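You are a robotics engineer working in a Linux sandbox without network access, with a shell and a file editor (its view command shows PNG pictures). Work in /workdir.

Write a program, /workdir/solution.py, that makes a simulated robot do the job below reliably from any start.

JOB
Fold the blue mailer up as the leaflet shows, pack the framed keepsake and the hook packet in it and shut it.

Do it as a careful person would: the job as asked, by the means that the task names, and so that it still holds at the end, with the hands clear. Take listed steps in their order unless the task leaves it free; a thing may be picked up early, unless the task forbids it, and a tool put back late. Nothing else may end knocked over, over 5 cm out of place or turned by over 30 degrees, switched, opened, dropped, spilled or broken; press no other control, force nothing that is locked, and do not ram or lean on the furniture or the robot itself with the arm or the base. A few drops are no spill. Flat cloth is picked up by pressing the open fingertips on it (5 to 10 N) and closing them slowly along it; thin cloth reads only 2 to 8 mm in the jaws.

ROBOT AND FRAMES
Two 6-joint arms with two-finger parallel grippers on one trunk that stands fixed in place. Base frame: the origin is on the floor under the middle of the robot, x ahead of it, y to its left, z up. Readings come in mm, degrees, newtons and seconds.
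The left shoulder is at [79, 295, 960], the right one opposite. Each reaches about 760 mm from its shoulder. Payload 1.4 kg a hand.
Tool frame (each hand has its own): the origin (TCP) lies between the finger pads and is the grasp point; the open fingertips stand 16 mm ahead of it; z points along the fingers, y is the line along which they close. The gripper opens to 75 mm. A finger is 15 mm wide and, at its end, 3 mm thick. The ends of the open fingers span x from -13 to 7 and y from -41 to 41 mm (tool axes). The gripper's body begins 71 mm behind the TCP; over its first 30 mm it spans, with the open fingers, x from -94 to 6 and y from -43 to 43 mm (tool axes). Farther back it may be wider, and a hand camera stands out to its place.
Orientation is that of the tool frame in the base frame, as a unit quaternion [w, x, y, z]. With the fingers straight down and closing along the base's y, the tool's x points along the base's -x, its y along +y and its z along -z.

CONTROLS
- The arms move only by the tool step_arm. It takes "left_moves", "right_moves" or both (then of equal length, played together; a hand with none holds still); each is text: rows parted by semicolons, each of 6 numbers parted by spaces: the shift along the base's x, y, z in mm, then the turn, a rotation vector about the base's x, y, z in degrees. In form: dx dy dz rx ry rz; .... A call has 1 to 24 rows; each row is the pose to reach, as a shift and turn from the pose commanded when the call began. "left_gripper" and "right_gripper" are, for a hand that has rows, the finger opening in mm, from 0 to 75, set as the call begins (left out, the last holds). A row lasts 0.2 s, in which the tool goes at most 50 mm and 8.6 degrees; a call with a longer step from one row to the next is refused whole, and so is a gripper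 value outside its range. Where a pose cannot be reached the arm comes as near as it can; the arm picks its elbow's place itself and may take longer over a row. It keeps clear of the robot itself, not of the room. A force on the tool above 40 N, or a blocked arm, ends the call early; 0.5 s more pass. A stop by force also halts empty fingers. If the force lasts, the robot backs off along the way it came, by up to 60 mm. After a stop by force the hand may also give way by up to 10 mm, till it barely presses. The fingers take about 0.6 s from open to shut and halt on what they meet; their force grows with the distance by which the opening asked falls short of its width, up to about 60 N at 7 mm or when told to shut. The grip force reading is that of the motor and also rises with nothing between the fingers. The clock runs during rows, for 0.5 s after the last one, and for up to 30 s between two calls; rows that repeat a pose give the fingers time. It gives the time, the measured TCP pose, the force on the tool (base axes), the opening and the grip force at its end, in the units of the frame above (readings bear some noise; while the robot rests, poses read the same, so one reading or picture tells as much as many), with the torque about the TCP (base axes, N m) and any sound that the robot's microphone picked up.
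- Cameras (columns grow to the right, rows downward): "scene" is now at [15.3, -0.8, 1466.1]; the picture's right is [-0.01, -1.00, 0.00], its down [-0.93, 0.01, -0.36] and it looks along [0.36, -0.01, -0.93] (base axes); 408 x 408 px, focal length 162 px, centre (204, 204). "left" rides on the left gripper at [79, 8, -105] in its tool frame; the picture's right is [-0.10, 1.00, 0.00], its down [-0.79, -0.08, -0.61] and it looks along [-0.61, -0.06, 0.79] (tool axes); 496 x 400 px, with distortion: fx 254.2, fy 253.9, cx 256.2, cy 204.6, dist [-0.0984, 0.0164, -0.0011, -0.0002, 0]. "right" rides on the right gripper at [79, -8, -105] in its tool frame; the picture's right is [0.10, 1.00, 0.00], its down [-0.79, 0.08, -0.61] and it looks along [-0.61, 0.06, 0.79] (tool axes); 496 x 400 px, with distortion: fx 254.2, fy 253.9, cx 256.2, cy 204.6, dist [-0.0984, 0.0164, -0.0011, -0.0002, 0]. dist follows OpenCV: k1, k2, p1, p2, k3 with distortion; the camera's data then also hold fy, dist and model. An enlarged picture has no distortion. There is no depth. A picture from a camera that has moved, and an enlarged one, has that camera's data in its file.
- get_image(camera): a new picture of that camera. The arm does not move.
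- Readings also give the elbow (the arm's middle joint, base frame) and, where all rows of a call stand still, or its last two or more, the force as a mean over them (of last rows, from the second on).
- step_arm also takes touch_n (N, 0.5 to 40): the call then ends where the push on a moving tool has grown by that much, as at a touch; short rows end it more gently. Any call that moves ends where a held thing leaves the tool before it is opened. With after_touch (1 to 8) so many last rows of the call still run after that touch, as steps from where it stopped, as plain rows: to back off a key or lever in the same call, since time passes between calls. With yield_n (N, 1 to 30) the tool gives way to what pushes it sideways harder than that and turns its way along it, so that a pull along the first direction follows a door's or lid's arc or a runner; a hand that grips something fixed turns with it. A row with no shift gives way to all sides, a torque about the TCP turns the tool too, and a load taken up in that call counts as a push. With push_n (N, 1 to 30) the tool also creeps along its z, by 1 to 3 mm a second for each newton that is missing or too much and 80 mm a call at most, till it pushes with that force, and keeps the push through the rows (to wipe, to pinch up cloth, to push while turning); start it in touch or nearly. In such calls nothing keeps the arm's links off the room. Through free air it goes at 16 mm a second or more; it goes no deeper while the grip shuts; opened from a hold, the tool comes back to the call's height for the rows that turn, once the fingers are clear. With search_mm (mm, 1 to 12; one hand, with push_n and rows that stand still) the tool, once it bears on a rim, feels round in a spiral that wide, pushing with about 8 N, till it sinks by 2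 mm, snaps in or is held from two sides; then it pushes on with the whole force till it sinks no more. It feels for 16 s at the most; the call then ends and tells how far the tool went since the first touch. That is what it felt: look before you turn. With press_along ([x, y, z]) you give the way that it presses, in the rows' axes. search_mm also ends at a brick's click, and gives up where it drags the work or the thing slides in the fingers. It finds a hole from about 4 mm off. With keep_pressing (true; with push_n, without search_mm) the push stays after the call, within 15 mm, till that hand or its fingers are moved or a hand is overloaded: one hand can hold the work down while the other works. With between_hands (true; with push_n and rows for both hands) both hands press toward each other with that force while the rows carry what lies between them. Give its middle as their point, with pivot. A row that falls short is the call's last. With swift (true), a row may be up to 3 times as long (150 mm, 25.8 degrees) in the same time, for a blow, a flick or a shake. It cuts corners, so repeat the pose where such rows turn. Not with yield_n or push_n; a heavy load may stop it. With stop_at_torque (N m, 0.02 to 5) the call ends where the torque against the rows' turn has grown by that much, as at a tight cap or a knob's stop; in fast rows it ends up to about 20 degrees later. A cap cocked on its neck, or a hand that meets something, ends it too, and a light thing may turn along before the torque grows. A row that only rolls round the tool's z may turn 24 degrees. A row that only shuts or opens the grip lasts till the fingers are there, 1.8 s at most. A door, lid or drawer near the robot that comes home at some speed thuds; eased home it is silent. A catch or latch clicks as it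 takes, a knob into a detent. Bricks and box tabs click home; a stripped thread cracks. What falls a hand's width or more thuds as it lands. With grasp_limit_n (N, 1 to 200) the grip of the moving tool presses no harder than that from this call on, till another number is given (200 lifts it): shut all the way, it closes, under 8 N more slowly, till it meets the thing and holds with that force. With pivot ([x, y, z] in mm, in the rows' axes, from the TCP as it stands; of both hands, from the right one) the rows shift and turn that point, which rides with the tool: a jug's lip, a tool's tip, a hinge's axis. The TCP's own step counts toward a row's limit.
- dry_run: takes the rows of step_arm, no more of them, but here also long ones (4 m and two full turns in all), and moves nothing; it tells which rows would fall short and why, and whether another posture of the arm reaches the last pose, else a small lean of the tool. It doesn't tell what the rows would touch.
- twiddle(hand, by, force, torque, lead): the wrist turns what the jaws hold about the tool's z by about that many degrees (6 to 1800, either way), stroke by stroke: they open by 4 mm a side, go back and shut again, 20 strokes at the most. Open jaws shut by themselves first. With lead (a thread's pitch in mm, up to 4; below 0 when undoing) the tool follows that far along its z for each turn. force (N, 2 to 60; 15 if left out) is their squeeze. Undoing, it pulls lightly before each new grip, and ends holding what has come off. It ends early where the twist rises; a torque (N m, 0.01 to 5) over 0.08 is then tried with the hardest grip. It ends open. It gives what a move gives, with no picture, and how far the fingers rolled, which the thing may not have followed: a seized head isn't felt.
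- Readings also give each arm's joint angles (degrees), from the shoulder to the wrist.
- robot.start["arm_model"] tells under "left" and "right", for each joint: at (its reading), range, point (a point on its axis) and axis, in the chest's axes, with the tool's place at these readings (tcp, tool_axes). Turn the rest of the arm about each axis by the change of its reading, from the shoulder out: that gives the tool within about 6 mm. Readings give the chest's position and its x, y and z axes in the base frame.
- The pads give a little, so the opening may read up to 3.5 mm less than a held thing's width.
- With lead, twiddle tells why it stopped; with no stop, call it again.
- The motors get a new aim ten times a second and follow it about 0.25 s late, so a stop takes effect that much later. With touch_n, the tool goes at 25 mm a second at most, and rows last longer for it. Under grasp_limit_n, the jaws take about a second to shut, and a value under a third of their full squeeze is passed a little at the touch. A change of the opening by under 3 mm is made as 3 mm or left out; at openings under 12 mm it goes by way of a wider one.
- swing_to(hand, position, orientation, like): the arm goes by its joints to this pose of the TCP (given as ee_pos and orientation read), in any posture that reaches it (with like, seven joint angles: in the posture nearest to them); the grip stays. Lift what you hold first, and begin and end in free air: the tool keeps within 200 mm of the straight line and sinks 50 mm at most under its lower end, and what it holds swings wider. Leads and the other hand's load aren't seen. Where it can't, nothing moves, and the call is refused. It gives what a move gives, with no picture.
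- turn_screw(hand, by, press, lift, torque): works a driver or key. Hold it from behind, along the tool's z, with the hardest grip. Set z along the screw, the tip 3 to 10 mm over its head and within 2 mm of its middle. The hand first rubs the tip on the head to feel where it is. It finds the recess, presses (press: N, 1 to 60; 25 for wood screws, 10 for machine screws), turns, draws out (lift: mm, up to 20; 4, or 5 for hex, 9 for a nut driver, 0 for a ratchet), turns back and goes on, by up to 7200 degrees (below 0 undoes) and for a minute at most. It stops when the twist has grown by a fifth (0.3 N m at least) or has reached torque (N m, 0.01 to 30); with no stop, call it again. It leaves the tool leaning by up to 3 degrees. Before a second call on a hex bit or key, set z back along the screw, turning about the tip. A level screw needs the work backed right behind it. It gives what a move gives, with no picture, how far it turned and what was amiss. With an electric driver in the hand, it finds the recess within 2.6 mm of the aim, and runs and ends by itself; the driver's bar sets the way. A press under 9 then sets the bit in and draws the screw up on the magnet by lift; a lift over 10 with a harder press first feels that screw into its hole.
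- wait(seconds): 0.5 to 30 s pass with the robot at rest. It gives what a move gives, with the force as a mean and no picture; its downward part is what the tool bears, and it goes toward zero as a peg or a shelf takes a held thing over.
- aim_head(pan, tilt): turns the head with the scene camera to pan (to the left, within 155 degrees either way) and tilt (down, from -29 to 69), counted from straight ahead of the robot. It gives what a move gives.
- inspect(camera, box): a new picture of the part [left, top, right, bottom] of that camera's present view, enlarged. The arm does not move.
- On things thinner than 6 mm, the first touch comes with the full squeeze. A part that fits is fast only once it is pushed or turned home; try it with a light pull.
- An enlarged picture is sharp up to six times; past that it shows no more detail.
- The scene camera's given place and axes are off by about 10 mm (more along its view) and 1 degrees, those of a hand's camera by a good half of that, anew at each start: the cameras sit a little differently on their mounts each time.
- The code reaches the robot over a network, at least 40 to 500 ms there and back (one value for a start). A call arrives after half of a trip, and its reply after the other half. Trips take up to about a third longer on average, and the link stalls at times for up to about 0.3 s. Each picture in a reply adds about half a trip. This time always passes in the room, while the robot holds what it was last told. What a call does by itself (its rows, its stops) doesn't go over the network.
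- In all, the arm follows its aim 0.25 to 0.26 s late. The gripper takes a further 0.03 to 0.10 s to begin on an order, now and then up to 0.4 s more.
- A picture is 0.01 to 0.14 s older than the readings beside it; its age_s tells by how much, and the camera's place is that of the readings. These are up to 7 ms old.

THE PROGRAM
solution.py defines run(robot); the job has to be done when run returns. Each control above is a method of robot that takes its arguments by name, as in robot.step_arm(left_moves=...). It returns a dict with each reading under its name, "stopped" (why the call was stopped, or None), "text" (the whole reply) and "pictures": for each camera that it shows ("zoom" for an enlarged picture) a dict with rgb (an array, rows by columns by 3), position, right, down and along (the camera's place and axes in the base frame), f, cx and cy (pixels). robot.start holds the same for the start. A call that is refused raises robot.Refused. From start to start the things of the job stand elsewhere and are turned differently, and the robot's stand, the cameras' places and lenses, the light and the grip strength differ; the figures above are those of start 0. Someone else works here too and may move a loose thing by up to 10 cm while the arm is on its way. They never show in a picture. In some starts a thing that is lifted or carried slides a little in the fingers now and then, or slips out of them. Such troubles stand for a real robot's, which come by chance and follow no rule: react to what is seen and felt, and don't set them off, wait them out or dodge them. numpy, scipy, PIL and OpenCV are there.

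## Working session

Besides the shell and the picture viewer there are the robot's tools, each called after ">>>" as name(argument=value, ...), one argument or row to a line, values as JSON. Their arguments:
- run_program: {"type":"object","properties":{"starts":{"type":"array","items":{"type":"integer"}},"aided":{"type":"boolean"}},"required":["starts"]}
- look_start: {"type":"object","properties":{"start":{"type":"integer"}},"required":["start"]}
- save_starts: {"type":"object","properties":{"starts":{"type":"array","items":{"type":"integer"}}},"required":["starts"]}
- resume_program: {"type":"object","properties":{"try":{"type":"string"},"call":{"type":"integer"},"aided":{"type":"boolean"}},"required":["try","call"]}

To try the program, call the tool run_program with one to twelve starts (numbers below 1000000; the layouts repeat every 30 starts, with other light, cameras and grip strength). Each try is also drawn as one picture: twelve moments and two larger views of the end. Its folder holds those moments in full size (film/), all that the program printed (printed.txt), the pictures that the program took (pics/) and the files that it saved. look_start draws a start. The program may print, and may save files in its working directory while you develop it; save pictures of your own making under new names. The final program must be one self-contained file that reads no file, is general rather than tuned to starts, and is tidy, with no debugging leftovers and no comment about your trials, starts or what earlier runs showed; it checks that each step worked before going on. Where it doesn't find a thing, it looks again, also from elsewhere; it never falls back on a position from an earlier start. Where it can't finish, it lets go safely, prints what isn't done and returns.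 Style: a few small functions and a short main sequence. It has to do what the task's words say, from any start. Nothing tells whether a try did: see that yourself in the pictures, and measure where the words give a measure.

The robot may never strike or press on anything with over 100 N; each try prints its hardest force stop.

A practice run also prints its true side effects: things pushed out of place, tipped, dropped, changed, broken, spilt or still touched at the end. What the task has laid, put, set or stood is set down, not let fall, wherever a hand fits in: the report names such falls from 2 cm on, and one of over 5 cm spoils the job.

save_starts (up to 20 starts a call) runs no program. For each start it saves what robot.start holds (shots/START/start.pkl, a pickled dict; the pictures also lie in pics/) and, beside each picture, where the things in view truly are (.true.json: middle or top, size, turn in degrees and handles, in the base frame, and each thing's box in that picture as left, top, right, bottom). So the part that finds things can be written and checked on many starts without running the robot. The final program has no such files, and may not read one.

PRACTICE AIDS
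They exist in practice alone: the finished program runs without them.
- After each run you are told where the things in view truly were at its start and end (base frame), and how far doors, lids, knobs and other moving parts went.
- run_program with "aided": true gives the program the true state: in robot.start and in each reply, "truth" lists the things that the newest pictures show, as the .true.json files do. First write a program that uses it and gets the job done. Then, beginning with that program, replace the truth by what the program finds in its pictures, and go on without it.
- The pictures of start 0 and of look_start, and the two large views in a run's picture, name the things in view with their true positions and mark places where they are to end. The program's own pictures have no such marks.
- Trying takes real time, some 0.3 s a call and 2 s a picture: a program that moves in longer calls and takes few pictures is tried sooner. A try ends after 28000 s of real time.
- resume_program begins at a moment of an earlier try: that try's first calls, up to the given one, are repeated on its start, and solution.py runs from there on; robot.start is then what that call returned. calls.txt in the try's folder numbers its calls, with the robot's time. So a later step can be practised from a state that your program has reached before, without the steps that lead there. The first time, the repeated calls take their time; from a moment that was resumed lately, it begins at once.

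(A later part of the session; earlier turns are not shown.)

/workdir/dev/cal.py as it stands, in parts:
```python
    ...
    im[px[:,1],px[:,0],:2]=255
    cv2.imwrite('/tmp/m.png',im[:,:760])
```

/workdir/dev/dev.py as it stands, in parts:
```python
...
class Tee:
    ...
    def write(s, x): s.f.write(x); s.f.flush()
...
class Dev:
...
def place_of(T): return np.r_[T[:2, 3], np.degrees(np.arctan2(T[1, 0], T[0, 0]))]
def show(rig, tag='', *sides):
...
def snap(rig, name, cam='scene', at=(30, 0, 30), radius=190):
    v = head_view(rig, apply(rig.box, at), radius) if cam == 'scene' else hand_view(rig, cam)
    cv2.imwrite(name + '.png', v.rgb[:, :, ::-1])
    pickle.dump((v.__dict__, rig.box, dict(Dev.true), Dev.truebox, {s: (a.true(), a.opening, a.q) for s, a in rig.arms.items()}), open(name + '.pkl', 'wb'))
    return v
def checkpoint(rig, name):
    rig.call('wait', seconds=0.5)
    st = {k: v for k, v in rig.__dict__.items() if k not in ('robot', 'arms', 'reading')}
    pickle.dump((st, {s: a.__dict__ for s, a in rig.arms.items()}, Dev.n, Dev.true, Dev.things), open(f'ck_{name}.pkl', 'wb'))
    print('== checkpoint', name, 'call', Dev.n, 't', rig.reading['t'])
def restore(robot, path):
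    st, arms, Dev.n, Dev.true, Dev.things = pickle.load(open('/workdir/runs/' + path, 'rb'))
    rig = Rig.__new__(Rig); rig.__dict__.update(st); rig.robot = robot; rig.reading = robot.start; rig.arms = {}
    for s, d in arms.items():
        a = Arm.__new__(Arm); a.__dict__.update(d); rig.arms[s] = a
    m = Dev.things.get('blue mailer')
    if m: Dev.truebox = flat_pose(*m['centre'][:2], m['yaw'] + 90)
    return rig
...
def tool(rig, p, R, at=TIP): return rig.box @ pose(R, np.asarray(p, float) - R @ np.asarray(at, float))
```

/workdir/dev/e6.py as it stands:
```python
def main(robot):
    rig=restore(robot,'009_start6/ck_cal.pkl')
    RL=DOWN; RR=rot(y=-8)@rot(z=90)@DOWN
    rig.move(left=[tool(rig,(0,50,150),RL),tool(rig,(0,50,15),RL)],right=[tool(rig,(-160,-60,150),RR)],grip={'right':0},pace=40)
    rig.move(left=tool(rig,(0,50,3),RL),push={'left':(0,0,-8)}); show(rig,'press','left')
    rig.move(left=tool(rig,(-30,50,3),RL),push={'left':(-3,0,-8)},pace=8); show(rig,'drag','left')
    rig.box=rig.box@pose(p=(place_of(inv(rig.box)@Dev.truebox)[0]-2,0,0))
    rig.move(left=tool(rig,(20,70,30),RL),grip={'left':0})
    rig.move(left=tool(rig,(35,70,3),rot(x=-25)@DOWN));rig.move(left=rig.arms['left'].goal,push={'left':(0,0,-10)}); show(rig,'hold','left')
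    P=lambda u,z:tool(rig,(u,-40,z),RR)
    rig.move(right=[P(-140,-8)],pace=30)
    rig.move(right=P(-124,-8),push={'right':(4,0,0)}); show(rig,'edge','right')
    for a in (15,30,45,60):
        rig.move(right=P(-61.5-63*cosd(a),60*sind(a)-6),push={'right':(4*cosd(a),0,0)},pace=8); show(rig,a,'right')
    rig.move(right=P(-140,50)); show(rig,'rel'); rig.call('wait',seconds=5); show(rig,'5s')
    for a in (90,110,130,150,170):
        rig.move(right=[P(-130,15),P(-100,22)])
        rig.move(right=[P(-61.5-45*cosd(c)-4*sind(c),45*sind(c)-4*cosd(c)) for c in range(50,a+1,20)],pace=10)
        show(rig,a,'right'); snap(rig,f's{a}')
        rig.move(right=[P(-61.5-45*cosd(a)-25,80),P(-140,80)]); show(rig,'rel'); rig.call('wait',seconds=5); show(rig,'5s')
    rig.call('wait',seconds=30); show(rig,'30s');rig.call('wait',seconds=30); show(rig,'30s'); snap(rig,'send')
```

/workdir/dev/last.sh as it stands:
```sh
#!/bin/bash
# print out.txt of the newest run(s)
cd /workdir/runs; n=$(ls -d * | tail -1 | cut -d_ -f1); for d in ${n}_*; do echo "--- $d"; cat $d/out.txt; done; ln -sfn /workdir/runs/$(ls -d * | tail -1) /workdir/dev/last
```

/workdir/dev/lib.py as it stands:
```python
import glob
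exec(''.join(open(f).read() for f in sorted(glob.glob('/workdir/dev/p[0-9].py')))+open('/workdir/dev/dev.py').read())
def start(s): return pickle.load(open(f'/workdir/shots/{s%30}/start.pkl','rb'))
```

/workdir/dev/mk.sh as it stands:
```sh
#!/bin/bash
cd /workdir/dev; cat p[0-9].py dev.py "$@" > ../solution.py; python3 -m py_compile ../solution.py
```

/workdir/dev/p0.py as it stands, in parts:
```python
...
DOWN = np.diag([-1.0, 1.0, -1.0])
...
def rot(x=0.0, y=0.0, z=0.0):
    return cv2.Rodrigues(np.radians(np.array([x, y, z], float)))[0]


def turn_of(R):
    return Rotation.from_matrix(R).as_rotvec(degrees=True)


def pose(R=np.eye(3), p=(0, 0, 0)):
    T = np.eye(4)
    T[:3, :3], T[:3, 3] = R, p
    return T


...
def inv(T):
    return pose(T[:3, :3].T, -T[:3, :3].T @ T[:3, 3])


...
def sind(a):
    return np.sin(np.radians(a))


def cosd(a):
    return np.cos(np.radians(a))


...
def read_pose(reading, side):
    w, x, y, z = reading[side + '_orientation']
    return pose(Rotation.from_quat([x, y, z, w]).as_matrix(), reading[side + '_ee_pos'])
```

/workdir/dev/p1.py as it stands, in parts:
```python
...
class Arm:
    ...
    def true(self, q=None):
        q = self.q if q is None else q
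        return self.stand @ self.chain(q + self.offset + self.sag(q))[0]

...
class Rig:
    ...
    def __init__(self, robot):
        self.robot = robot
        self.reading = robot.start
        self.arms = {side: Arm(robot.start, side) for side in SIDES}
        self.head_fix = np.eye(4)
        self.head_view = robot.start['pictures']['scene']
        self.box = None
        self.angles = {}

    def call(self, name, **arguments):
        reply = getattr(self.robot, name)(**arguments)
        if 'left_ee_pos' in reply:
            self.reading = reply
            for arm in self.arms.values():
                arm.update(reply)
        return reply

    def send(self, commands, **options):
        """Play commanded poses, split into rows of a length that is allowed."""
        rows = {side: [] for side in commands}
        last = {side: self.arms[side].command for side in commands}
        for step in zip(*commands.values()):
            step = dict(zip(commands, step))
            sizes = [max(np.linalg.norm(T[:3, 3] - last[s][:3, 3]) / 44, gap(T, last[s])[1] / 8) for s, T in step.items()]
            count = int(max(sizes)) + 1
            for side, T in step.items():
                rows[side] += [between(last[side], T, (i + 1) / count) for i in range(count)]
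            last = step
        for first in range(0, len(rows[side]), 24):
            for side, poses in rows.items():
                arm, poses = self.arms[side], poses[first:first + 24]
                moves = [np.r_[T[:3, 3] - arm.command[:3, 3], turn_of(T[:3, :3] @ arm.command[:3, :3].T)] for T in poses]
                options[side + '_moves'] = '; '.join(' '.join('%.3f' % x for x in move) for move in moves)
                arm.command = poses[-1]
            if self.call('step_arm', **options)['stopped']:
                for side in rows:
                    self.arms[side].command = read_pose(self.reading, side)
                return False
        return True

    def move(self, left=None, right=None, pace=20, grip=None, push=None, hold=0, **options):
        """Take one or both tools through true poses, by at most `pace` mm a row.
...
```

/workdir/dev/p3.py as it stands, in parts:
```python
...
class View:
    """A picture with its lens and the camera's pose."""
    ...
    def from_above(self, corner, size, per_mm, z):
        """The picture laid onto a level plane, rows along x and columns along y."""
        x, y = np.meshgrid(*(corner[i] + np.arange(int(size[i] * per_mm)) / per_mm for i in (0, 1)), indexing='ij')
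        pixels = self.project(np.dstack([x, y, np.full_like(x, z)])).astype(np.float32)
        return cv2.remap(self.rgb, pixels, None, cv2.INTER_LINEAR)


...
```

>>> resume_program(
  try="009_start6",
  call=64,
  aided=true,
)

```text
start 6: the program ran to its end; ended at 249 s after 42 calls; force stops 0; side effects: mailer is still touched; picture: runs/010_start6/film.png
truly, at the start (base frame, mm): blue mailer middle [372.0, 51.0, 741.0], turned -91.0 degrees; framed keepsake middle [372.0, -333.0, 754.0], turned 138.0 degrees; blue mailer inside top [376.0, 51.0, 743.0], turned -91.0 degrees; hook packet middle [447.0, -260.0, 754.0], turned 129.0 degrees; goods board middle [404.0, -302.0, 743.0], turned 134.0 degrees; blue mailer right inner wall middle [369.0, -150.0, 741.0], turned to 0.0 degrees (shut 90.0, open 0.0); blue mailer front wall middle [280.0, 52.0, 741.0], turned to 0.0 degrees (shut 90.0, open 0.0); blue mailer right wall top middle [370.0, -117.0, 741.0], turned to 0.0 degrees (shut 90.0, open 0.0); blue mailer left front ear middle [283.0, 179.0, 741.0], turned to -0.0 degrees (shut 90.0, open 0.0); blue mailer right outer wall middle [370.0, -83.0, 741.0], turned to 0.0 degrees (shut 90.0, open 0.0); blue mailer right front ear middle [280.0, -75.0, 741.0], turned to -0.0 degrees (shut 90.0, open 0.0); blue mailer left outer wall middle [373.0, 185.0, 741.0], turned to 0.0 degrees (shut 90.0, open 0.0); blue mailer right back ear middle [461.0, -78.0, 741.0], turned to 0.0 degrees (shut 90.0, open 0.0); blue mailer left wall top middle [374.0, 219.0, 741.0], turned to 0.0 degrees (shut 90.0, open 0.0); blue mailer back wall middle [464.0, 50.0, 741.0], turned to -0.0 degrees (shut 90.0, open 0.0); blue mailer left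 inner wall middle [374.0, 252.0, 741.0], turned to 0.0 degrees (shut 90.0, open 0.0)
truly, at the end (base frame, mm): blue mailer middle [357.0, 52.0, 741.0], turned -89.0 degrees; framed keepsake middle [372.0, -333.0, 754.0], turned 138.0 degrees; blue mailer inside top [361.0, 52.0, 743.0], turned -89.0 degrees; hook packet middle [447.0, -260.0, 754.0], turned 129.0 degrees; blue mailer left outer wall middle [356.0, 186.0, 742.0], turned to 0.0 degrees (shut 90.0, open 0.0); blue mailer left back ear middle [447.0, 180.0, 742.0], turned to 0.0 degrees (shut 90.0, open 0.0); blue mailer back wall middle [449.0, 53.0, 741.0], turned to 0.0 degrees (shut 90.0, open 0.0); blue mailer left wall top middle [356.0, 220.0, 742.0], turned to -0.0 degrees (shut 90.0, open 0.0); blue mailer left inner wall middle [355.0, 253.0, 742.0], turned to -0.0 degrees (shut 90.0, open 0.0); blue mailer left front ear middle [265.0, 179.0, 742.0], turned to 0.0 degrees (shut 90.0, open 0.0); blue mailer front wall middle [265.0, 51.0, 742.0], turned to 0.0 degrees (shut 90.0, open 0.0); blue mailer left lid wing middle [540.0, 169.0, 742.0], turned to 0.0 degrees (shut 90.0, open 0.0); blue mailer lid middle [540.0, 54.0, 741.0], turned to -0.0 degrees (shut 90.0, open 0.0); blue mailer right front ear middle [268.0, -76.0, 742.0], turned to -0.0 degrees (shut 90.0, open 0.0); blue mailer right back ear middle [449.0, -74.0, 742.0], turned to 0.0 degrees (shut 90.0, open 0.0); blue mailer right outer wall middle [358.0, -82.0, 742.0], turned to 0.0 degrees (shut 90.0, open 0.0)
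truly, parts that move: blue mailer right inner wall turns from 90 (shut) to 0 (open) degrees: 0 at the start, 0 to 0 on the way, 0 at the end; blue mailer front wall turns from 90 (shut) to 0 (open) degrees: 0 at the start, 0 to 0 on the way, 0 at the end; blue mailer right wall top turns from 90 (shut) to 0 (open) degrees: 0 at the start, 0 to 0 on the way, -0 at the end; blue mailer left front ear turns from 90 (shut) to 0 (open) degrees: -0 at the start, -0 to -0 on the way, 0 at the end; blue mailer right outer wall turns from 90 (shut) to 0 (open) degrees: 0 at the start, 0 to 0 on the way, 0 at the end; blue mailer right front ear turns from 90 (shut) to 0 (open) degrees: -0 at the start, -0 to -0 on the way, -0 at the end; blue mailer left outer wall turns from 90 (shut) to 0 (open) degrees: 0 at the start, 0 to 0 on the way, 0 at the end; blue mailer right back ear turns from 90 (shut) to 0 (open) degrees: 0 at the start, 0 to 0 on the way, 0 at the end
```

```bash
/workdir/dev/last.sh
```

```text
--- 010_start6
#66 press | d(2 -4 -1)  | l [-4.1 53.   1.3] e[-4.1  3.  -1.7] F[-3  0 11] o75
#67 drag | d(-12 -2 0)  | l [-27.7  52.9   2.5] e[ 2.3  2.9 -0.5] F[ 7 -1  6] o75
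#70 hold | d(1 -3 1)  | l [32.4 72.1  0.9] e[-2.6  2.1 -2.1] F[-2  0 12] o0
   NOTE 71 right hand out of reach, approached as far as the arm can: row 4 (row 4: the arm would meet the robot's body; short by 5.0 mm and 0.0 degrees)
#72 edge | d(1 -3 1)  | r [-111.6  -51.5   47.4] e[ 12.4 -11.5  55.4] F[-3 -5  1] o0
#73 15 | d(1 -3 1)  | r [-107.9  -50.4   67. ] e[ 14.5 -10.4  57.5] F[ 0  0 -3] o0
#74 30 | d(1 -3 1)  | r [-103.5  -50.1   80.4] e[ 12.6 -10.1  56.4] F[-1  0 -3] o0
#75 45 | d(1 -3 1)  | r [-97.2 -50.1  91.7] e[  8.9 -10.1  55.3] F[-1  1 -3] o0
#76 60 | d(1 -3 1)  | r [-90.4 -56.4  97.1] e[  2.6 -16.4  51.2] F[-3 -3  0] o0
#77 rel | d(1 -3 1) 
#78 5s | d(1 -3 1) 
#80 90 | d(1 -3 1)  | r [-72.3 -58.1  97.8] e[ -6.8 -18.1  52.8] F[-4 -5  0] o0
#82 rel | d(1 -3 1) 
#83 5s | d(1 -3 1) 
#85 110 | d(1 -3 1)  | r [-57.1 -58.3  97.3] e[ -7.2 -18.3  53.6] F[-6 -6  0] o0
#87 rel | d(1 -3 1) 
#88 5s | d(1 -3 1) 
#90 130 | d(1 -3 1)  | r [-42.7 -57.7  90.5] e[ -7.  -17.7  53.4] F[-4 -5  0] o0
#92 rel | d(1 -3 1) 
#93 5s | d(1 -3 1) 
#95 150 | d(1 -3 1)  | r [-33.4 -58.3  78.6] e[ -8.8 -18.3  52.7] F[-4 -6  0] o0
#97 rel | d(1 -3 1) 
#98 5s | d(1 -3 1) 
#100 170 | d(1 -3 1)  | r [-24.7 -58.2  65.8] e[ -6.8 -18.2  54. ] F[-4 -5  2] o0
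#102 rel | d(1 -3 1) 
#103 5s | d(1 -3 1) 
#104 30s | d(1 -3 1) 
#105 30s | d(1 -3 1) 
real 186 s
```

```bash
cd /workdir/dev; cat > /tmp/a.py <<'E'
exec(open('/workdir/dev/lib.py').read())
v=View(start(23)['pictures']['scene'])
for z in (890,):
    im=v.from_above((-100,-600),(500,1200),1,z)[::-1,::-1,::-1].copy()
    im=(255*(im/255)**.6).astype(np.uint8)
    for x in range(-100,400,50): cv2.putText(im,str(x),(0,400-x),0,.4,(0,255,255)); cv2.line(im,(30,400-x),(60,400-x),(0,255,255))
    for y in (300,-300): cv2.circle(im,(600-y,400-60),35,(0,0,255))
    cv2.imwrite('/tmp/m.png',im)
E
python3 /tmp/a.py
python3 - <<'E'
import re
p='/workdir/dev/p1.py'; s=open(p).read()
s=s.replace("""            if self.call('step_arm', **options)['stopped']:
                for side in rows:
                    self.arms[side].command = read_pose(self.reading, side)
                return False
        return True
""","""            reply = self.call('step_arm', **options)
            if reply['stopped'] or 'out of reach' in reply['text']:
                for side in rows:
                    self.resync(side)
                return False
        return True

    def resync(self, side):
        \"\"\"Make the place where a hand has come to rest its commanded pose.\"\"\"
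        arm = self.arms[side]
        arm.command, arm.goal = read_pose(self.reading, side), arm.true()
        try:
            self.call('swing_to', hand=side, position=self.reading[side + '_ee_pos'],
                      orientation=self.reading[side + '_orientation'], like=self.reading[side + '_joint angles'])
        except self.robot.Refused:
            pass
""")
open(p,'w').write(s)
E
cat > e7.py <<'E'
def main(robot):
    rig=restore(robot,'009_start6/ck_cal.pkl')
    a=rig.arms['right']
    for name,R in (('down',DOWN),('z90',rot(z=90)@DOWN),('z90t',rot(y=-20)@rot(z=90)@DOWN),('z150',rot(z=150)@DOWN)):
        for y in (0,-120):
            for z in (756,820):
                ok=None
                for x in range(290,130,-15):
                    T=pose(R,(x,y,z)); M=pose(R,(330,y,z))
                    rows='; '.join(' '.join('%.2f'%c for c in np.r_[P[:3,3]-a.command[:3,3],turn_of(P[:3,:3]@a.command[:3,:3].T)]) for P in (pose(DOWN,(330,-300,900)),M,T))
                    r=robot.dry_run(right_moves=rows)
                    if 'short' in r['text'] and 'row 3' in r['text']: break
                    ok=x
                print(name,y,z,ok,r['text'][:150] if name=='down' and y==0 else '')
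    rig.resync('right'); print(rig.reading['text'][-300:])
E
./mk.sh e7.py
```

```text
(no output)
```

>>> resume_program(
  try="009_start6",
  call=64,
)

```text
start 6: the program ran to its end; ended at 111 s after 99 calls; force stops 0; side effects: none; picture: runs/011_start6/film.png
truly, at the start (base frame, mm): blue mailer middle [372.0, 51.0, 741.0], turned -91.0 degrees; framed keepsake middle [372.0, -333.0, 754.0], turned 138.0 degrees; blue mailer inside top [376.0, 51.0, 743.0], turned -91.0 degrees; hook packet middle [447.0, -260.0, 754.0], turned 129.0 degrees; goods board middle [404.0, -302.0, 743.0], turned 134.0 degrees; blue mailer right inner wall middle [369.0, -150.0, 741.0], turned to 0.0 degrees (shut 90.0, open 0.0); blue mailer front wall middle [280.0, 52.0, 741.0], turned to 0.0 degrees (shut 90.0, open 0.0); blue mailer right wall top middle [370.0, -117.0, 741.0], turned to 0.0 degrees (shut 90.0, open 0.0); blue mailer left front ear middle [283.0, 179.0, 741.0], turned to -0.0 degrees (shut 90.0, open 0.0); blue mailer right outer wall middle [370.0, -83.0, 741.0], turned to 0.0 degrees (shut 90.0, open 0.0); blue mailer right front ear middle [280.0, -75.0, 741.0], turned to -0.0 degrees (shut 90.0, open 0.0); blue mailer left outer wall middle [373.0, 185.0, 741.0], turned to 0.0 degrees (shut 90.0, open 0.0); blue mailer right back ear middle [461.0, -78.0, 741.0], turned to 0.0 degrees (shut 90.0, open 0.0); blue mailer left wall top middle [374.0, 219.0, 741.0], turned to 0.0 degrees (shut 90.0, open 0.0); blue mailer back wall middle [464.0, 50.0, 741.0], turned to -0.0 degrees (shut 90.0, open 0.0); blue mailer left inner wall middle [374.0, 252.0, 741.0], turned to 0.0 degrees (shut 90.0, open 0.0)
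truly, at the end (base frame, mm): blue mailer middle [372.0, 51.0, 741.0], turned -91.0 degrees; framed keepsake middle [372.0, -333.0, 754.0], turned 138.0 degrees; blue mailer inside top [376.0, 51.0, 743.0], turned -91.0 degrees; hook packet middle [447.0, -260.0, 754.0], turned 129.0 degrees; goods board middle [404.0, -302.0, 743.0], turned 134.0 degrees; blue mailer left inner wall middle [374.0, 252.0, 741.0], turned to 0.0 degrees (shut 90.0, open 0.0); blue mailer left wall top middle [374.0, 219.0, 741.0], turned to 0.0 degrees (shut 90.0, open 0.0); blue mailer left front ear middle [283.0, 179.0, 741.0], turned to -0.0 degrees (shut 90.0, open 0.0); blue mailer left outer wall middle [373.0, 185.0, 741.0], turned to 0.0 degrees (shut 90.0, open 0.0); blue mailer right inner wall middle [369.0, -150.0, 741.0], turned to 0.0 degrees (shut 90.0, open 0.0); blue mailer left back ear middle [464.0, 177.0, 741.0], turned to 0.0 degrees (shut 90.0, open 0.0); blue mailer right wall top middle [370.0, -117.0, 741.0], turned to 0.0 degrees (shut 90.0, open 0.0)
truly, parts that move: blue mailer right inner wall turns from 90 (shut) to 0 (open) degrees: 0 at the start, 0 to 0 on the way, 0 at the end; blue mailer front wall turns from 90 (shut) to 0 (open) degrees: 0 at the start, 0 to 0 on the way, 0 at the end; blue mailer right wall top turns from 90 (shut) to 0 (open) degrees: 0 at the start, 0 to 0 on the way, 0 at the end; blue mailer left front ear turns from 90 (shut) to 0 (open) degrees: -0 at the start, -0 to -0 on the way, -0 at the end; blue mailer right outer wall turns from 90 (shut) to 0 (open) degrees: 0 at the start, 0 to 0 on the way, 0 at the end; blue mailer right front ear turns from 90 (shut) to 0 (open) degrees: -0 at the start, -0 to -0 on the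 way, -0 at the end; blue mailer left outer wall turns from 90 (shut) to 0 (open) degrees: 0 at the start, 0 to 0 on the way, 0 at the end; blue mailer right back ear turns from 90 (shut) to 0 (open) degrees: 0 at the start, 0 to 0 on the way, 0 at the end
```

```bash
/workdir/dev/last.sh
```

```text
--- 011_start6
down 0 756 170 right hand would fall short: row 3 (row 3: the arm would meet the robot's body; short by 18.0 mm and 0.0 degrees; no clear posture reaches the last po
down 0 820 170 right hand would fall short: row 3 (row 3: the arm would meet the robot's body; short by 18.0 mm and 0.0 degrees; no clear posture reaches the last po
down -120 756 170 
down -120 820 170 
z90 0 756 230 
z90 0 820 230 
z90 -120 756 230 
z90 -120 820 230 
z90t 0 756 260 
z90t 0 820 245 
z90t -120 756 260 
z90t -120 820 245 
z150 0 756 275 
z150 0 820 245 
z150 -120 756 275 
z150 -120 820 245 
t_moment: [0.0, 0.01, 0.01]
right_opening: 75.0
right_finger_force: 0.0
right_joint angles: [-40.1, 10.1, 0.0, 105.1, 59.8, 89.9, -20.1]
right_elbow: [110.8, -343.1, 1220.1]
chest position: [-0.1, 0.1, 959.9]
chest axes: [[1.0, 0.0, 0.0], [0.0, 1.0, 0.0], [0.0, 0.0, 1.0]]
head pan, tilt: [5.0, 62.0]
real 11 s
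```

View /tmp/m.png

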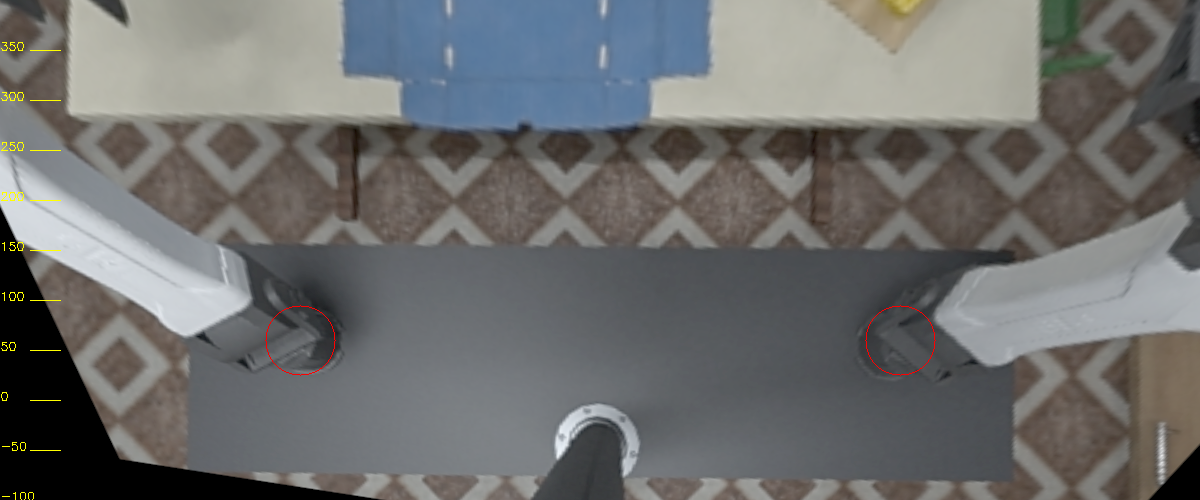

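```bash
cd /workdir/dev && python3 - <<'E'
s=open('e6.py').read()
s=s.replace("(-160,-60,150)","(-90,-120,150)").replace("tool(rig,(-30,50,3),RL),push={'left':(-3,0,-8)}","tool(rig,(45,50,3),RL),push={'left':(5,0,-8)}")
s=s.replace("rig.box=rig.box@pose(p=(place_of(inv(rig.box)@Dev.truebox)[0]-2,0,0))","d=place_of(inv(rig.box)@Dev.truebox)-[2,-4,-1.3]; rig.box=rig.box@pose(rot(z=d[2]),(d[0],d[1],0))")
s=s.replace("rig.move(right=[P(-140,-8)],pace=30)","rig.move(right=[P(-136,40),P(-136,8)],pace=30);rig.move(right=P(-136,0),push={'right':(0,0,-1)}); show(rig,'down','right')").replace("P(-124,-8)","P(-124,0)").replace("60*sind(a)-6","60*sind(a)-2")
open('e6.py','w').write(s)
E
./mk.sh e6.py
```

```text
(no output)
```

>>> resume_program(
  try="009_start6",
  call=64,
  aided=true,
)

```text
start 6: the program ran to its end; ended at 252 s after 43 calls; force stops 0; side effects: mailer is still touched; picture: runs/012_start6/film.png
truly, at the start (base frame, mm): blue mailer middle [372.0, 51.0, 741.0], turned -91.0 degrees; framed keepsake middle [372.0, -333.0, 754.0], turned 138.0 degrees; blue mailer inside top [376.0, 51.0, 743.0], turned -91.0 degrees; hook packet middle [447.0, -260.0, 754.0], turned 129.0 degrees; goods board middle [404.0, -302.0, 743.0], turned 134.0 degrees; blue mailer right inner wall middle [369.0, -150.0, 741.0], turned to 0.0 degrees (shut 90.0, open 0.0); blue mailer front wall middle [280.0, 52.0, 741.0], turned to 0.0 degrees (shut 90.0, open 0.0); blue mailer right wall top middle [370.0, -117.0, 741.0], turned to 0.0 degrees (shut 90.0, open 0.0); blue mailer left front ear middle [283.0, 179.0, 741.0], turned to -0.0 degrees (shut 90.0, open 0.0); blue mailer right outer wall middle [370.0, -83.0, 741.0], turned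 to 0.0 degrees (shut 90.0, open 0.0); blue mailer right front ear middle [280.0, -75.0, 741.0], turned to -0.0 degrees (shut 90.0, open 0.0); blue mailer left outer wall middle [373.0, 185.0, 741.0], turned to 0.0 degrees (shut 90.0, open 0.0); blue mailer right back ear middle [461.0, -78.0, 741.0], turned to 0.0 degrees (shut 90.0, open 0.0); blue mailer left wall top middle [374.0, 219.0, 741.0], turned to 0.0 degrees (shut 90.0, open 0.0); blue mailer back wall middle [464.0, 50.0, 741.0], turned to -0.0 degrees (shut 90.0, open 0.0); blue mailer left inner wall middle [374.0, 252.0, 741.0], turned to 0.0 degrees (shut 90.0, open 0.0)
truly, at the end (base frame, mm): blue mailer middle [406.0, 50.0, 741.0], turned -95.0 degrees; blue mailer inside top [410.0, 49.0, 743.0], turned -95.0 degrees; blue mailer left outer wall middle [417.0, 183.0, 742.0], turned to 0.0 degrees (shut 90.0, open 0.0); blue mailer left back ear middle [507.0, 169.0, 742.0], turned to 0.0 degrees (shut 90.0, open 0.0); blue mailer left wall top middle [419.0, 217.0, 742.0], turned to -0.0 degrees (shut 90.0, open 0.0); blue mailer back wall middle [498.0, 42.0, 741.0], turned to 0.0 degrees (shut 90.0, open 0.0); blue mailer front wall middle [315.0, 57.0, 742.0], turned to 0.6 degrees (shut 90.0, open 0.0); blue mailer left inner wall middle [422.0, 250.0, 742.0], turned to -0.0 degrees (shut 90.0, open 0.0); blue mailer left front ear middle [326.0, 184.0, 742.0], turned to 0.0 degrees (shut 90.0, open 0.0); blue mailer right front ear middle [306.0, -70.0, 742.0], turned to 0.0 degrees (shut 90.0, open 0.0); blue mailer left lid wing middle [598.0, 149.0, 742.0], turned to 0.0 degrees (shut 90.0, open 0.0); blue mailer lid middle [588.0, 35.0, 741.0], turned to -0.0 degrees (shut 90.0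, open 0.0); blue mailer right outer wall middle [396.0, -84.0, 742.0], turned to 0.0 degrees (shut 90.0, open 0.0); blue mailer right back ear middle [487.0, -84.0, 742.0], turned to 0.0 degrees (shut 90.0, open 0.0); blue mailer right lid wing middle [580.0, -79.0, 742.0], turned to 0.0 degrees (shut 90.0, open 0.0); blue mailer tuck flap middle [675.0, 28.0, 741.0], turned to 0.0 degrees (shut 90.0, open 0.0)
truly, parts that move: blue mailer right inner wall turns from 90 (shut) to 0 (open) degrees: 0 at the start, 0 to 0 on the way, 0 at the end; blue mailer front wall turns from 90 (shut) to 0 (open) degrees: 0 at the start, 0 to 0.6 on the way, 0.6 at the end; blue mailer right wall top turns from 90 (shut) to 0 (open) degrees: 0 at the start, 0 to 0 on the way, 0 at the end; blue mailer left front ear turns from 90 (shut) to 0 (open) degrees: -0 at the start, -0 to -0 on the way, 0 at the end; blue mailer right outer wall turns from 90 (shut) to 0 (open) degrees: 0 at the start, 0 to 0 on the way, 0 at the end; blue mailer right front ear turns from 90 (shut) to 0 (open) degrees: -0 at the start, -0 to -0 on the way, 0 at the end; blue mailer left outer wall turns from 90 (shut) to 0 (open) degrees: 0 at the start, 0 to 0 on the way, 0 at the end; blue mailer right back ear turns from 90 (shut) to 0 (open) degrees: 0 at the start, 0 to 0 on the way, 0 at the end
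```

```bash
/workdir/dev/last.sh
```

```text
--- 012_start6
#66 press | d(2 -4 -1)  | l [-3.7 52.   1.5] e[-3.7  2.  -1.5] F[-1  0 10] o75
#67 drag | d(33 -4 -5)  | l [55.  50.   2.2] e[10.   0.  -0.8] F[-9  3  7] o75
#70 hold | d(3 -5 -1)  | l [34.7 71.1  0.9] e[-0.3  1.1 -2.1] F[-1 -1 12] o0
#72 down | d(3 -5 -1)  | r [-137.4  -40.1    1.4] e[-1.4 -0.1  1.4] F[-1 -1  8] o0
#73 edge | d(5 -5 -1)  | r [-118.1  -35.5    3.1] e[5.9 4.5 3.1] F[-6 -6  1] o0
#74 15 | d(5 -5 -1)  | r [-103.9  -32.6   17.9] e[18.5  7.4  4.4] F[ 0  1 -3] o0
#75 30 | d(5 -5 -1)  | r [-97.6 -34.6  30.5] e[18.4  5.4  2.5] F[ 1  0 -3] o0
#76 45 | d(5 -5 -1)  | r [-91.5 -36.4  41.5] e[14.5  3.6  1. ] F[-1  1 -4] o0
#77 60 | d(5 -5 -1)  | r [-82.1 -36.3  51.5] e[10.9  3.7  1.6] F[-3 -5  1] o0
#78 rel | d(5 -5 -1) 
#79 5s | d(5 -5 -1) 
#81 90 | d(5 -5 -1)  | r [-65.7 -39.4  46.1] e[-0.2  0.6  1.1] F[-5 -7  1] o0
#83 rel | d(5 -5 -1) 
#84 5s | d(5 -5 -1) 
#86 110 | d(5 -5 -1)  | r [-50.8 -40.2  45.2] e[-0.9 -0.2  1.5] F[-5 -7  2] o0
#88 rel | d(5 -5 -1) 
#89 5s | d(5 -5 -1) 
#91 130 | d(5 -5 -1)  | r [-38.4 -40.7  37.9] e[-2.8 -0.7  0.9] F[-4 -6  1] o0
#93 rel | d(5 -5 -1) 
#94 5s | d(5 -5 -1) 
#96 150 | d(5 -5 -1)  | r [-25.9 -38.5  26.1] e[-1.4  1.5  0.1] F[-4 -6  2] o0
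#98 rel | d(5 -5 -1) 
#99 5s | d(5 -5 -1) 
#101 170 | d(5 -5 -1)  | r [-17.9 -40.6  12.8] e[-0.  -0.6  1.1] F[-5 -6  1] o0
#103 rel | d(5 -5 -1) 
#104 5s | d(5 -5 -1) 
#105 30s | d(5 -5 -1) 
#106 30s | d(5 -5 -1) 
real 239 s
```

```bash
cd /workdir/dev && cat > e6.py <<'E'
def main(robot):
    rig=restore(robot,'009_start6/ck_cal.pkl')
    RL=DOWN; RR=rot(y=-12)@rot(z=90)@DOWN
    rig.move(left=[tool(rig,(0,50,150),RL),tool(rig,(0,50,15),RL)],right=[tool(rig,(-90,-120,150),RR)],grip={'right':30},pace=40)
    rig.move(left=tool(rig,(0,50,3),RL),push={'left':(0,0,-8)})
    rig.move(left=tool(rig,(45,50,3),RL),push={'left':(5,0,-8)},pace=8); show(rig,'drag','left')
    d=place_of(inv(rig.box)@Dev.truebox)-[2,-4,-1.3]; rig.box=rig.box@pose(rot(z=d[2]),(d[0],d[1],0))
    rig.move(left=tool(rig,(20,70,30),RL),grip={'left':0})
    rig.move(left=tool(rig,(35,70,3),rot(x=-25)@DOWN));rig.move(left=rig.arms['left'].goal,push={'left':(0,0,-10)}); show(rig,'hold','left')
    P=lambda u,z:tool(rig,(u,-40,z),RR,(-1,15,16))
    rig.move(right=[P(-132,40),P(-132,8)],pace=30);rig.move(right=P(-132,0),push={'right':(0,0,-1)}); show(rig,'down','right')
    checkpoint(rig,'edge')
    rig.move(right=P(-121,0),push={'right':(5,0,-3)},pace=5); show(rig,'edge','right')
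    for a in (5,10,20,30,45,60):
        rig.move(right=P(-61.5-60*cosd(a),60*sind(a)),push={'right':(5*cosd(a),0,-5*sind(a)+1)},pace=5); show(rig,a,'right')
    if Dev.true['front']<20: return
    rig.move(right=P(-140,50)); show(rig,'rel'); rig.call('wait',seconds=2); show(rig,'2s')
    P=lambda u,z:tool(rig,(u,-40,z),RR)
    rig.move(right=P(-135,50),grip={'right':0})
    for a in (90,110,130,150,170):
        rig.move(right=[P(-130,15),P(-100,22)])
        rig.move(right=[P(-61.5-45*cosd(c)-4*sind(c),45*sind(c)-4*cosd(c)) for c in range(50,a+1,20)],pace=10)
        show(rig,a,'right'); snap(rig,f's{a}')
        rig.move(right=[P(-61.5-45*cosd(a)-25,80),P(-140,80)]); show(rig,'rel'); rig.call('wait',seconds=2); show(rig,'2s')
    rig.call('wait',seconds=20); show(rig,'20s'); snap(rig,'send')
E
./mk.sh e6.py
```

```text
(no output)
```

>>> resume_program(
  try="009_start6",
  call=64,
  aided=true,
)

```text
start 6: the program ran to its end; ended at 127 s after 16 calls; force stops 0; side effects: mailer is still touched; picture: runs/013_start6/film.png
truly, at the start (base frame, mm): blue mailer middle [372.0, 51.0, 741.0], turned -91.0 degrees; framed keepsake middle [372.0, -333.0, 754.0], turned 138.0 degrees; blue mailer inside top [376.0, 51.0, 743.0], turned -91.0 degrees; hook packet middle [447.0, -260.0, 754.0], turned 129.0 degrees; goods board middle [404.0, -302.0, 743.0], turned 134.0 degrees; blue mailer right inner wall middle [369.0, -150.0, 741.0], turned to 0.0 degrees (shut 90.0, open 0.0); blue mailer front wall middle [280.0, 52.0, 741.0], turned to 0.0 degrees (shut 90.0, open 0.0); blue mailer right wall top middle [370.0, -117.0, 741.0], turned to 0.0 degrees (shut 90.0, open 0.0); blue mailer left front ear middle [283.0, 179.0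, 741.0], turned to -0.0 degrees (shut 90.0, open 0.0); blue mailer right outer wall middle [370.0, -83.0, 741.0], turned to 0.0 degrees (shut 90.0, open 0.0); blue mailer right front ear middle [280.0, -75.0, 741.0], turned to -0.0 degrees (shut 90.0, open 0.0); blue mailer left outer wall middle [373.0, 185.0, 741.0], turned to 0.0 degrees (shut 90.0, open 0.0); blue mailer right back ear middle [461.0, -78.0, 741.0], turned to 0.0 degrees (shut 90.0, open 0.0); blue mailer left wall top middle [374.0, 219.0, 741.0], turned to 0.0 degrees (shut 90.0, open 0.0); blue mailer back wall middle [464.0, 50.0, 741.0], turned to -0.0 degrees (shut 90.0, open 0.0); blue mailer left inner wall middle [374.0, 252.0, 741.0], turned to 0.0 degrees (shut 90.0, open 0.0)
truly, at the end (base frame, mm): blue mailer middle [405.0, 49.0, 741.0], turned -94.0 degrees; blue mailer inside top [409.0, 49.0, 743.0], turned -94.0 degrees; blue mailer left outer wall middle [415.0, 183.0, 742.0], turned to 0.0 degrees (shut 90.0, open 0.0); blue mailer front wall middle [314.0, 56.0, 742.0], turned to 0.5 degrees (shut 90.0, open 0.0); blue mailer left back ear middle [505.0, 170.0, 742.0], turned to 0.0 degrees (shut 90.0, open 0.0); blue mailer left wall top middle [417.0, 217.0, 742.0], turned to 0.0 degrees (shut 90.0, open 0.0); blue mailer back wall middle [497.0, 43.0, 741.0], turned to 0.0 degrees (shut 90.0, open 0.0); blue mailer right front ear middle [305.0, -71.0, 742.0], turned to 0.0 degrees (shut 90.0, open 0.0); blue mailer left inner wall middle [420.0, 250.0, 742.0], turned to 0.0 degrees (shut 90.0, open 0.0); blue mailer left front ear middle [324.0, 183.0, 742.0], turned to 0.0 degrees (shut 90.0, open 0.0); blue mailer right outer wall middle [395.0, -84.0, 742.0], turned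 to 0.1 degrees (shut 90.0, open 0.0); blue mailer left lid wing middle [596.0, 150.0, 742.0], turned to 0.1 degrees (shut 90.0, open 0.0); blue mailer lid middle [587.0, 36.0, 741.0], turned to 0.0 degrees (shut 90.0, open 0.0); blue mailer right inner wall middle [390.0, -151.0, 742.0], turned to 0.0 degrees (shut 90.0, open 0.0); blue mailer right back ear middle [486.0, -84.0, 742.0], turned to 0.0 degrees (shut 90.0, open 0.0); blue mailer right lid wing middle [580.0, -78.0, 742.0], turned to 0.0 degrees (shut 90.0, open 0.0)
truly, parts that move: blue mailer right inner wall turns from 90 (shut) to 0 (open) degrees: 0 at the start, 0 to 0 on the way, 0 at the end; blue mailer front wall turns from 90 (shut) to 0 (open) degrees: 0 at the start, 0 to 2.7 on the way, 0.5 at the end; blue mailer right wall top turns from 90 (shut) to 0 (open) degrees: 0 at the start, 0 to 0 on the way, 0 at the end; blue mailer left front ear turns from 90 (shut) to 0 (open) degrees: -0 at the start, -0 to -0 on the way, 0 at the end; blue mailer right outer wall turns from 90 (shut) to 0 (open) degrees: 0 at the start, 0 to 0.1 on the way, 0.1 at the end; blue mailer right front ear turns from 90 (shut) to 0 (open) degrees: -0 at the start, -0 to -0 on the way, 0 at the end; blue mailer left outer wall turns from 90 (shut) to 0 (open) degrees: 0 at the start, 0 to 0 on the way, 0 at the end; blue mailer right back ear turns from 90 (shut) to 0 (open) degrees: 0 at the start, 0 to 0 on the way, 0 at the end
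```

```bash
/workdir/dev/last.sh
```

```text
--- 013_start6
#67 drag | d(31 -4 -5)  | l [53.6 50.1  2.2] e[ 8.6  0.1 -0.8] F[-9  3  8] o75
#70 hold | d(4 -5 -1)  | l [34.2 71.7  1. ] e[-0.8  1.7 -2. ] F[-1  0 12] o0
#72 down | d(4 -5 -1)  | r [-118.1  -39.6    5. ] e[-0.8  0.4  1.9] F[0 1 6] o30
== checkpoint edge call 73 t 119.2
#74 edge | d(5 -5 -1)  | r [-102.7  -38.3    5.4] e[3.7 1.7 2.2] F[-7 -7  5] o30
#75 5 | d(5 -5 -1)  | r [-101.8  -37.8    7.4] e[ 4.8  2.2 -1. ] F[-5  0 -4] o30
#76 10 | d(5 -5 -1) F=3 | r [-101.3  -38.2    9.5] e[ 4.6  1.8 -4. ] F[-4  0 -4] o30
#77 20 | d(6 -6 0)  | r [-82.2 -37.3  27.5] e[21.   2.7  3.9] F[-1  1 -2] o30
#78 30 | d(6 -6 0)  | r [-79.5 -36.6  33.2] e[19.3  3.4  0. ] F[ 0  0 -3] o30
#79 45 | d(6 -6 0)  | r [-74.9 -38.3  41.2] e[14.4  1.7 -4.4] F[-1  0 -2] o30
#80 60 | d(6 -6 0)  | r [-69.3 -39.   48.1] e[ 7.5  1.  -7. ] F[-4 -5  1] o30
real 41 s
```

```bash
cd /workdir/dev && cat > e6.py <<'E'
def main(robot):
    rig=restore(robot,'013_start6/ck_edge.pkl')
    RR=rot(y=-12)@rot(z=90)@DOWN
    rig.move(left=rig.arms['left'].goal,push={'left':(-4,0,-24)}); show(rig,'hold','left')
    P=lambda u,z:tool(rig,(u,-40,z),RR,(-1,15,16))
    rig.move(right=P(-121,0),push={'right':(5,0,-3)},pace=5); show(rig,'edge','right')
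    rig.move(right=P(-117,0),push={'right':(11,0,-3)},pace=5); show(rig,'edge','right')
    for a in (5,10,20,30,45,60):
        f=11 if a<25 else 5
        rig.move(right=P(-57.5-60*cosd(a),60*sind(a)+2),push={'right':(f*cosd(a),0,-f*sind(a)+2)},pace=5); show(rig,a,'right')
    if Dev.true['front']<20: return
    rig.move(right=P(-140,50)); show(rig,'rel'); rig.call('wait',seconds=2); show(rig,'2s')
    P=lambda u,z:tool(rig,(u,-40,z),RR)
    rig.move(right=P(-135,50),grip={'right':0})
    for a in (90,110,130,150,170):
        rig.move(right=[P(-130,10),P(-100,15)])
        rig.move(right=[P(-57.5-45*cosd(c)-4*sind(c),45*sind(c)-4*cosd(c)) for c in range(50,a+1,20)],pace=10)
        show(rig,a,'right'); snap(rig,f's{a}')
        rig.move(right=[P(-61.5-45*cosd(a)-25,80),P(-140,80)]); show(rig,'rel'); rig.call('wait',seconds=2); show(rig,'2s')
    rig.call('wait',seconds=20); show(rig,'20s'); snap(rig,'send')
E
./mk.sh e6.py
```

```text
(no output)
```

>>> resume_program(
  try="013_start6",
  call=73,
  aided=true,
)

```text
start 6: the program ran to its end; ended at 129 s after 9 calls; force stops 0; side effects: mailer is still touched; picture: runs/014_start6/film.png
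truly, at the start (base frame, mm): blue mailer middle [372.0, 51.0, 741.0], turned -91.0 degrees; framed keepsake middle [372.0, -333.0, 754.0], turned 138.0 degrees; blue mailer inside top [376.0, 51.0, 743.0], turned -91.0 degrees; hook packet middle [447.0, -260.0, 754.0], turned 129.0 degrees; goods board middle [404.0, -302.0, 743.0], turned 134.0 degrees; blue mailer right inner wall middle [369.0, -150.0, 741.0], turned to 0.0 degrees (shut 90.0, open 0.0); blue mailer front wall middle [280.0, 52.0, 741.0], turned to 0.0 degrees (shut 90.0, open 0.0); blue mailer right wall top middle [370.0, -117.0, 741.0], turned to 0.0 degrees (shut 90.0, open 0.0); blue mailer left front ear middle [283.0, 179.0, 741.0], turned to -0.0 degrees (shut 90.0, open 0.0); blue mailer right outer wall middle [370.0, -83.0, 741.0], turned to 0.0 degrees (shut 90.0, open 0.0); blue mailer right front ear middle [280.0, -75.0, 741.0], turned to -0.0 degrees (shut 90.0, open 0.0); blue mailer left outer wall middle [373.0, 185.0, 741.0], turned to 0.0 degrees (shut 90.0, open 0.0); blue mailer right back ear middle [461.0, -78.0, 741.0], turned to 0.0 degrees (shut 90.0, open 0.0); blue mailer left wall top middle [374.0, 219.0, 741.0], turned to 0.0 degrees (shut 90.0, open 0.0); blue mailer back wall middle [464.0, 50.0, 741.0], turned to -0.0 degrees (shut 90.0, open 0.0); blue mailer left inner wall middle [374.0, 252.0, 741.0], turned to 0.0 degrees (shut 90.0, open 0.0)
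truly, at the end (base frame, mm): blue mailer middle [409.0, 47.0, 741.0], turned -92.0 degrees; blue mailer inside top [413.0, 47.0, 743.0], turned -92.0 degrees; blue mailer left outer wall middle [413.0, 181.0, 742.0], turned to 0.0 degrees (shut 90.0, open 0.0); blue mailer front wall middle [318.0, 50.0, 742.0], turned to 0.2 degrees (shut 90.0, open 0.0); blue mailer left back ear middle [504.0, 172.0, 742.0], turned to 0.0 degrees (shut 90.0, open 0.0); blue mailer left wall top middle [414.0, 215.0, 742.0], turned to 0.0 degrees (shut 90.0, open 0.0); blue mailer back wall middle [502.0, 45.0, 742.0], turned to 0.0 degrees (shut 90.0, open 0.0); blue mailer right front ear middle [315.0, -77.0, 742.0], turned to 0.0 degrees (shut 90.0, open 0.0); blue mailer left inner wall middle [415.0, 249.0, 742.0], turned to 0.0 degrees (shut 90.0, open 0.0); blue mailer left front ear middle [322.0, 177.0, 742.0], turned to 0.0 degrees (shut 90.0, open 0.0); blue mailer right outer wall middle [406.0, -87.0, 742.0], turned to 0.2 degrees (shut 90.0, open 0.0); blue mailer left lid wing middle [596.0, 157.0, 742.0], turned to 0.1 degrees (shut 90.0, open 0.0); blue mailer lid middle [592.0, 43.0, 742.0], turned to -0.0 degrees (shut 90.0, open 0.0); blue mailer right inner wall middle [404.0, -154.0, 742.0], turned to 0.1 degrees (shut 90.0, open 0.0); blue mailer right back ear middle [497.0, -82.0, 742.0], turned to 0.0 degrees (shut 90.0, open 0.0); blue mailer right lid wing middle [590.0, -72.0, 742.0], turned to 0.0 degrees (shut 90.0, open 0.0)
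truly, parts that move: blue mailer right inner wall turns from 90 (shut) to 0 (open) degrees: 0 at the start, 0 to 0.1 on the way, 0.1 at the end; blue mailer front wall turns from 90 (shut) to 0 (open) degrees: 0 at the start, 0 to 6.9 on the way, 0.2 at the end; blue mailer right wall top turns from 90 (shut) to 0 (open) degrees: 0 at the start, 0 to 0.1 on the way, 0.1 at the end; blue mailer left front ear turns from 90 (shut) to 0 (open) degrees: -0 at the start, -0 to -0 on the way, 0 at the end; blue mailer right outer wall turns from 90 (shut) to 0 (open) degrees: 0 at the start, 0 to 0.2 on the way, 0.2 at the end; blue mailer right front ear turns from 90 (shut) to 0 (open) degrees: -0 at the start, -0 to -0 on the way, 0 at the end; blue mailer left outer wall turns from 90 (shut) to 0 (open) degrees: 0 at the start, 0 to 0 on the way, 0 at the end; blue mailer right back ear turns from 90 (shut) to 0 (open) degrees: 0 at the start, 0 to 0 on the way, 0 at the end
```

```bash
/workdir/dev/last.sh
```

```text
--- 014_start6
#74 hold | d(4 -5 -1)  | l [28.9 72.6 -2.7] e[-6.1  2.6 -5.7] F[ 5 -1 24] o0
#75 edge | d(4 -5 -1)  | r [-102.6  -38.2    5.3] e[3.7 1.8 2.2] F[-7 -5  6] o30
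#76 edge | d(4 -5 -1)  | r [-99.7 -37.9   5.5] e[2.6 2.1 2.4] F[-14  -6   5] o31
#77 5 | d(7 -6 0)  | r [-96.5 -41.3   7.9] e[ 6.1 -1.3 -2.4] F[-8  1 -4] o31
#78 10 | d(7 -6 0) F=3 | r [-96.3 -41.4  10.4] e[ 5.6 -1.4 -5.1] F[-9 -1 -5] o31
#79 20 | d(10 -6 2) F=7 | r [-91.6 -46.7  15.1] e[  7.7  -6.7 -10.6] F[-8 -1 -5] o31
#80 30 | d(11 -7 2)  | r [-65.5 -39.2  39.3] e[29.3  0.8  4.2] F[ 1 -1 -4] o30
#81 45 | d(11 -7 2)  | r [-69.9 -36.   45.4] e[15.3  4.  -2.2] F[-1  0 -4] o30
#82 60 | d(11 -7 2)  | r [-63.1 -37.3  52.9] e[ 9.7  2.7 -4.2] F[-3 -5  0] o30
real 22 s
```

```bash
cd /workdir/dev && cat > e8.py <<'E'
def main(robot):
    rig=restore(robot,'009_start6/ck_cal.pkl')
    RH=rot(x=15)@rot(z=90)@DOWN; RL=rot(x=-10)@DOWN
    P=lambda v,z,u=0:tool(rig,(u,v,z),RL,(-1,15,16))
    rig.move(right=[tool(rig,(0,20,150),RH),tool(rig,(0,20,15),RH)],left=[P(245,150),P(245,15)],grip={'left':30},pace=40)
    rig.move(right=tool(rig,(0,20,3),RH),left=P(245,0),push={'right':(0,0,-20),'left':(0,0,-2)}); show(rig,'press','left','right')
    rig.move(left=P(230,0),push={'left':(0,-7,-3)},pace=5); show(rig,'edge','left')
    for v,z in ((230,10),(228,20),(225,30),(221,40),(214,50),(205,60),(193,70),(180,76),(165,80),(150,82)):
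        rig.move(left=P(v,z),push={'left':(0,-7 if z<55 else -4,1)},pace=6); show(rig,(v,z),'left')
    snap(rig,'s0',at=(0,120,30))
    rig.move(left=P(250,85)); show(rig,'rel'); rig.call('wait',seconds=2); show(rig,'2s'); snap(rig,'s1',at=(0,120,30))
    checkpoint(rig,'side')
E
./mk.sh e8.py
```

```text
(no output)
```

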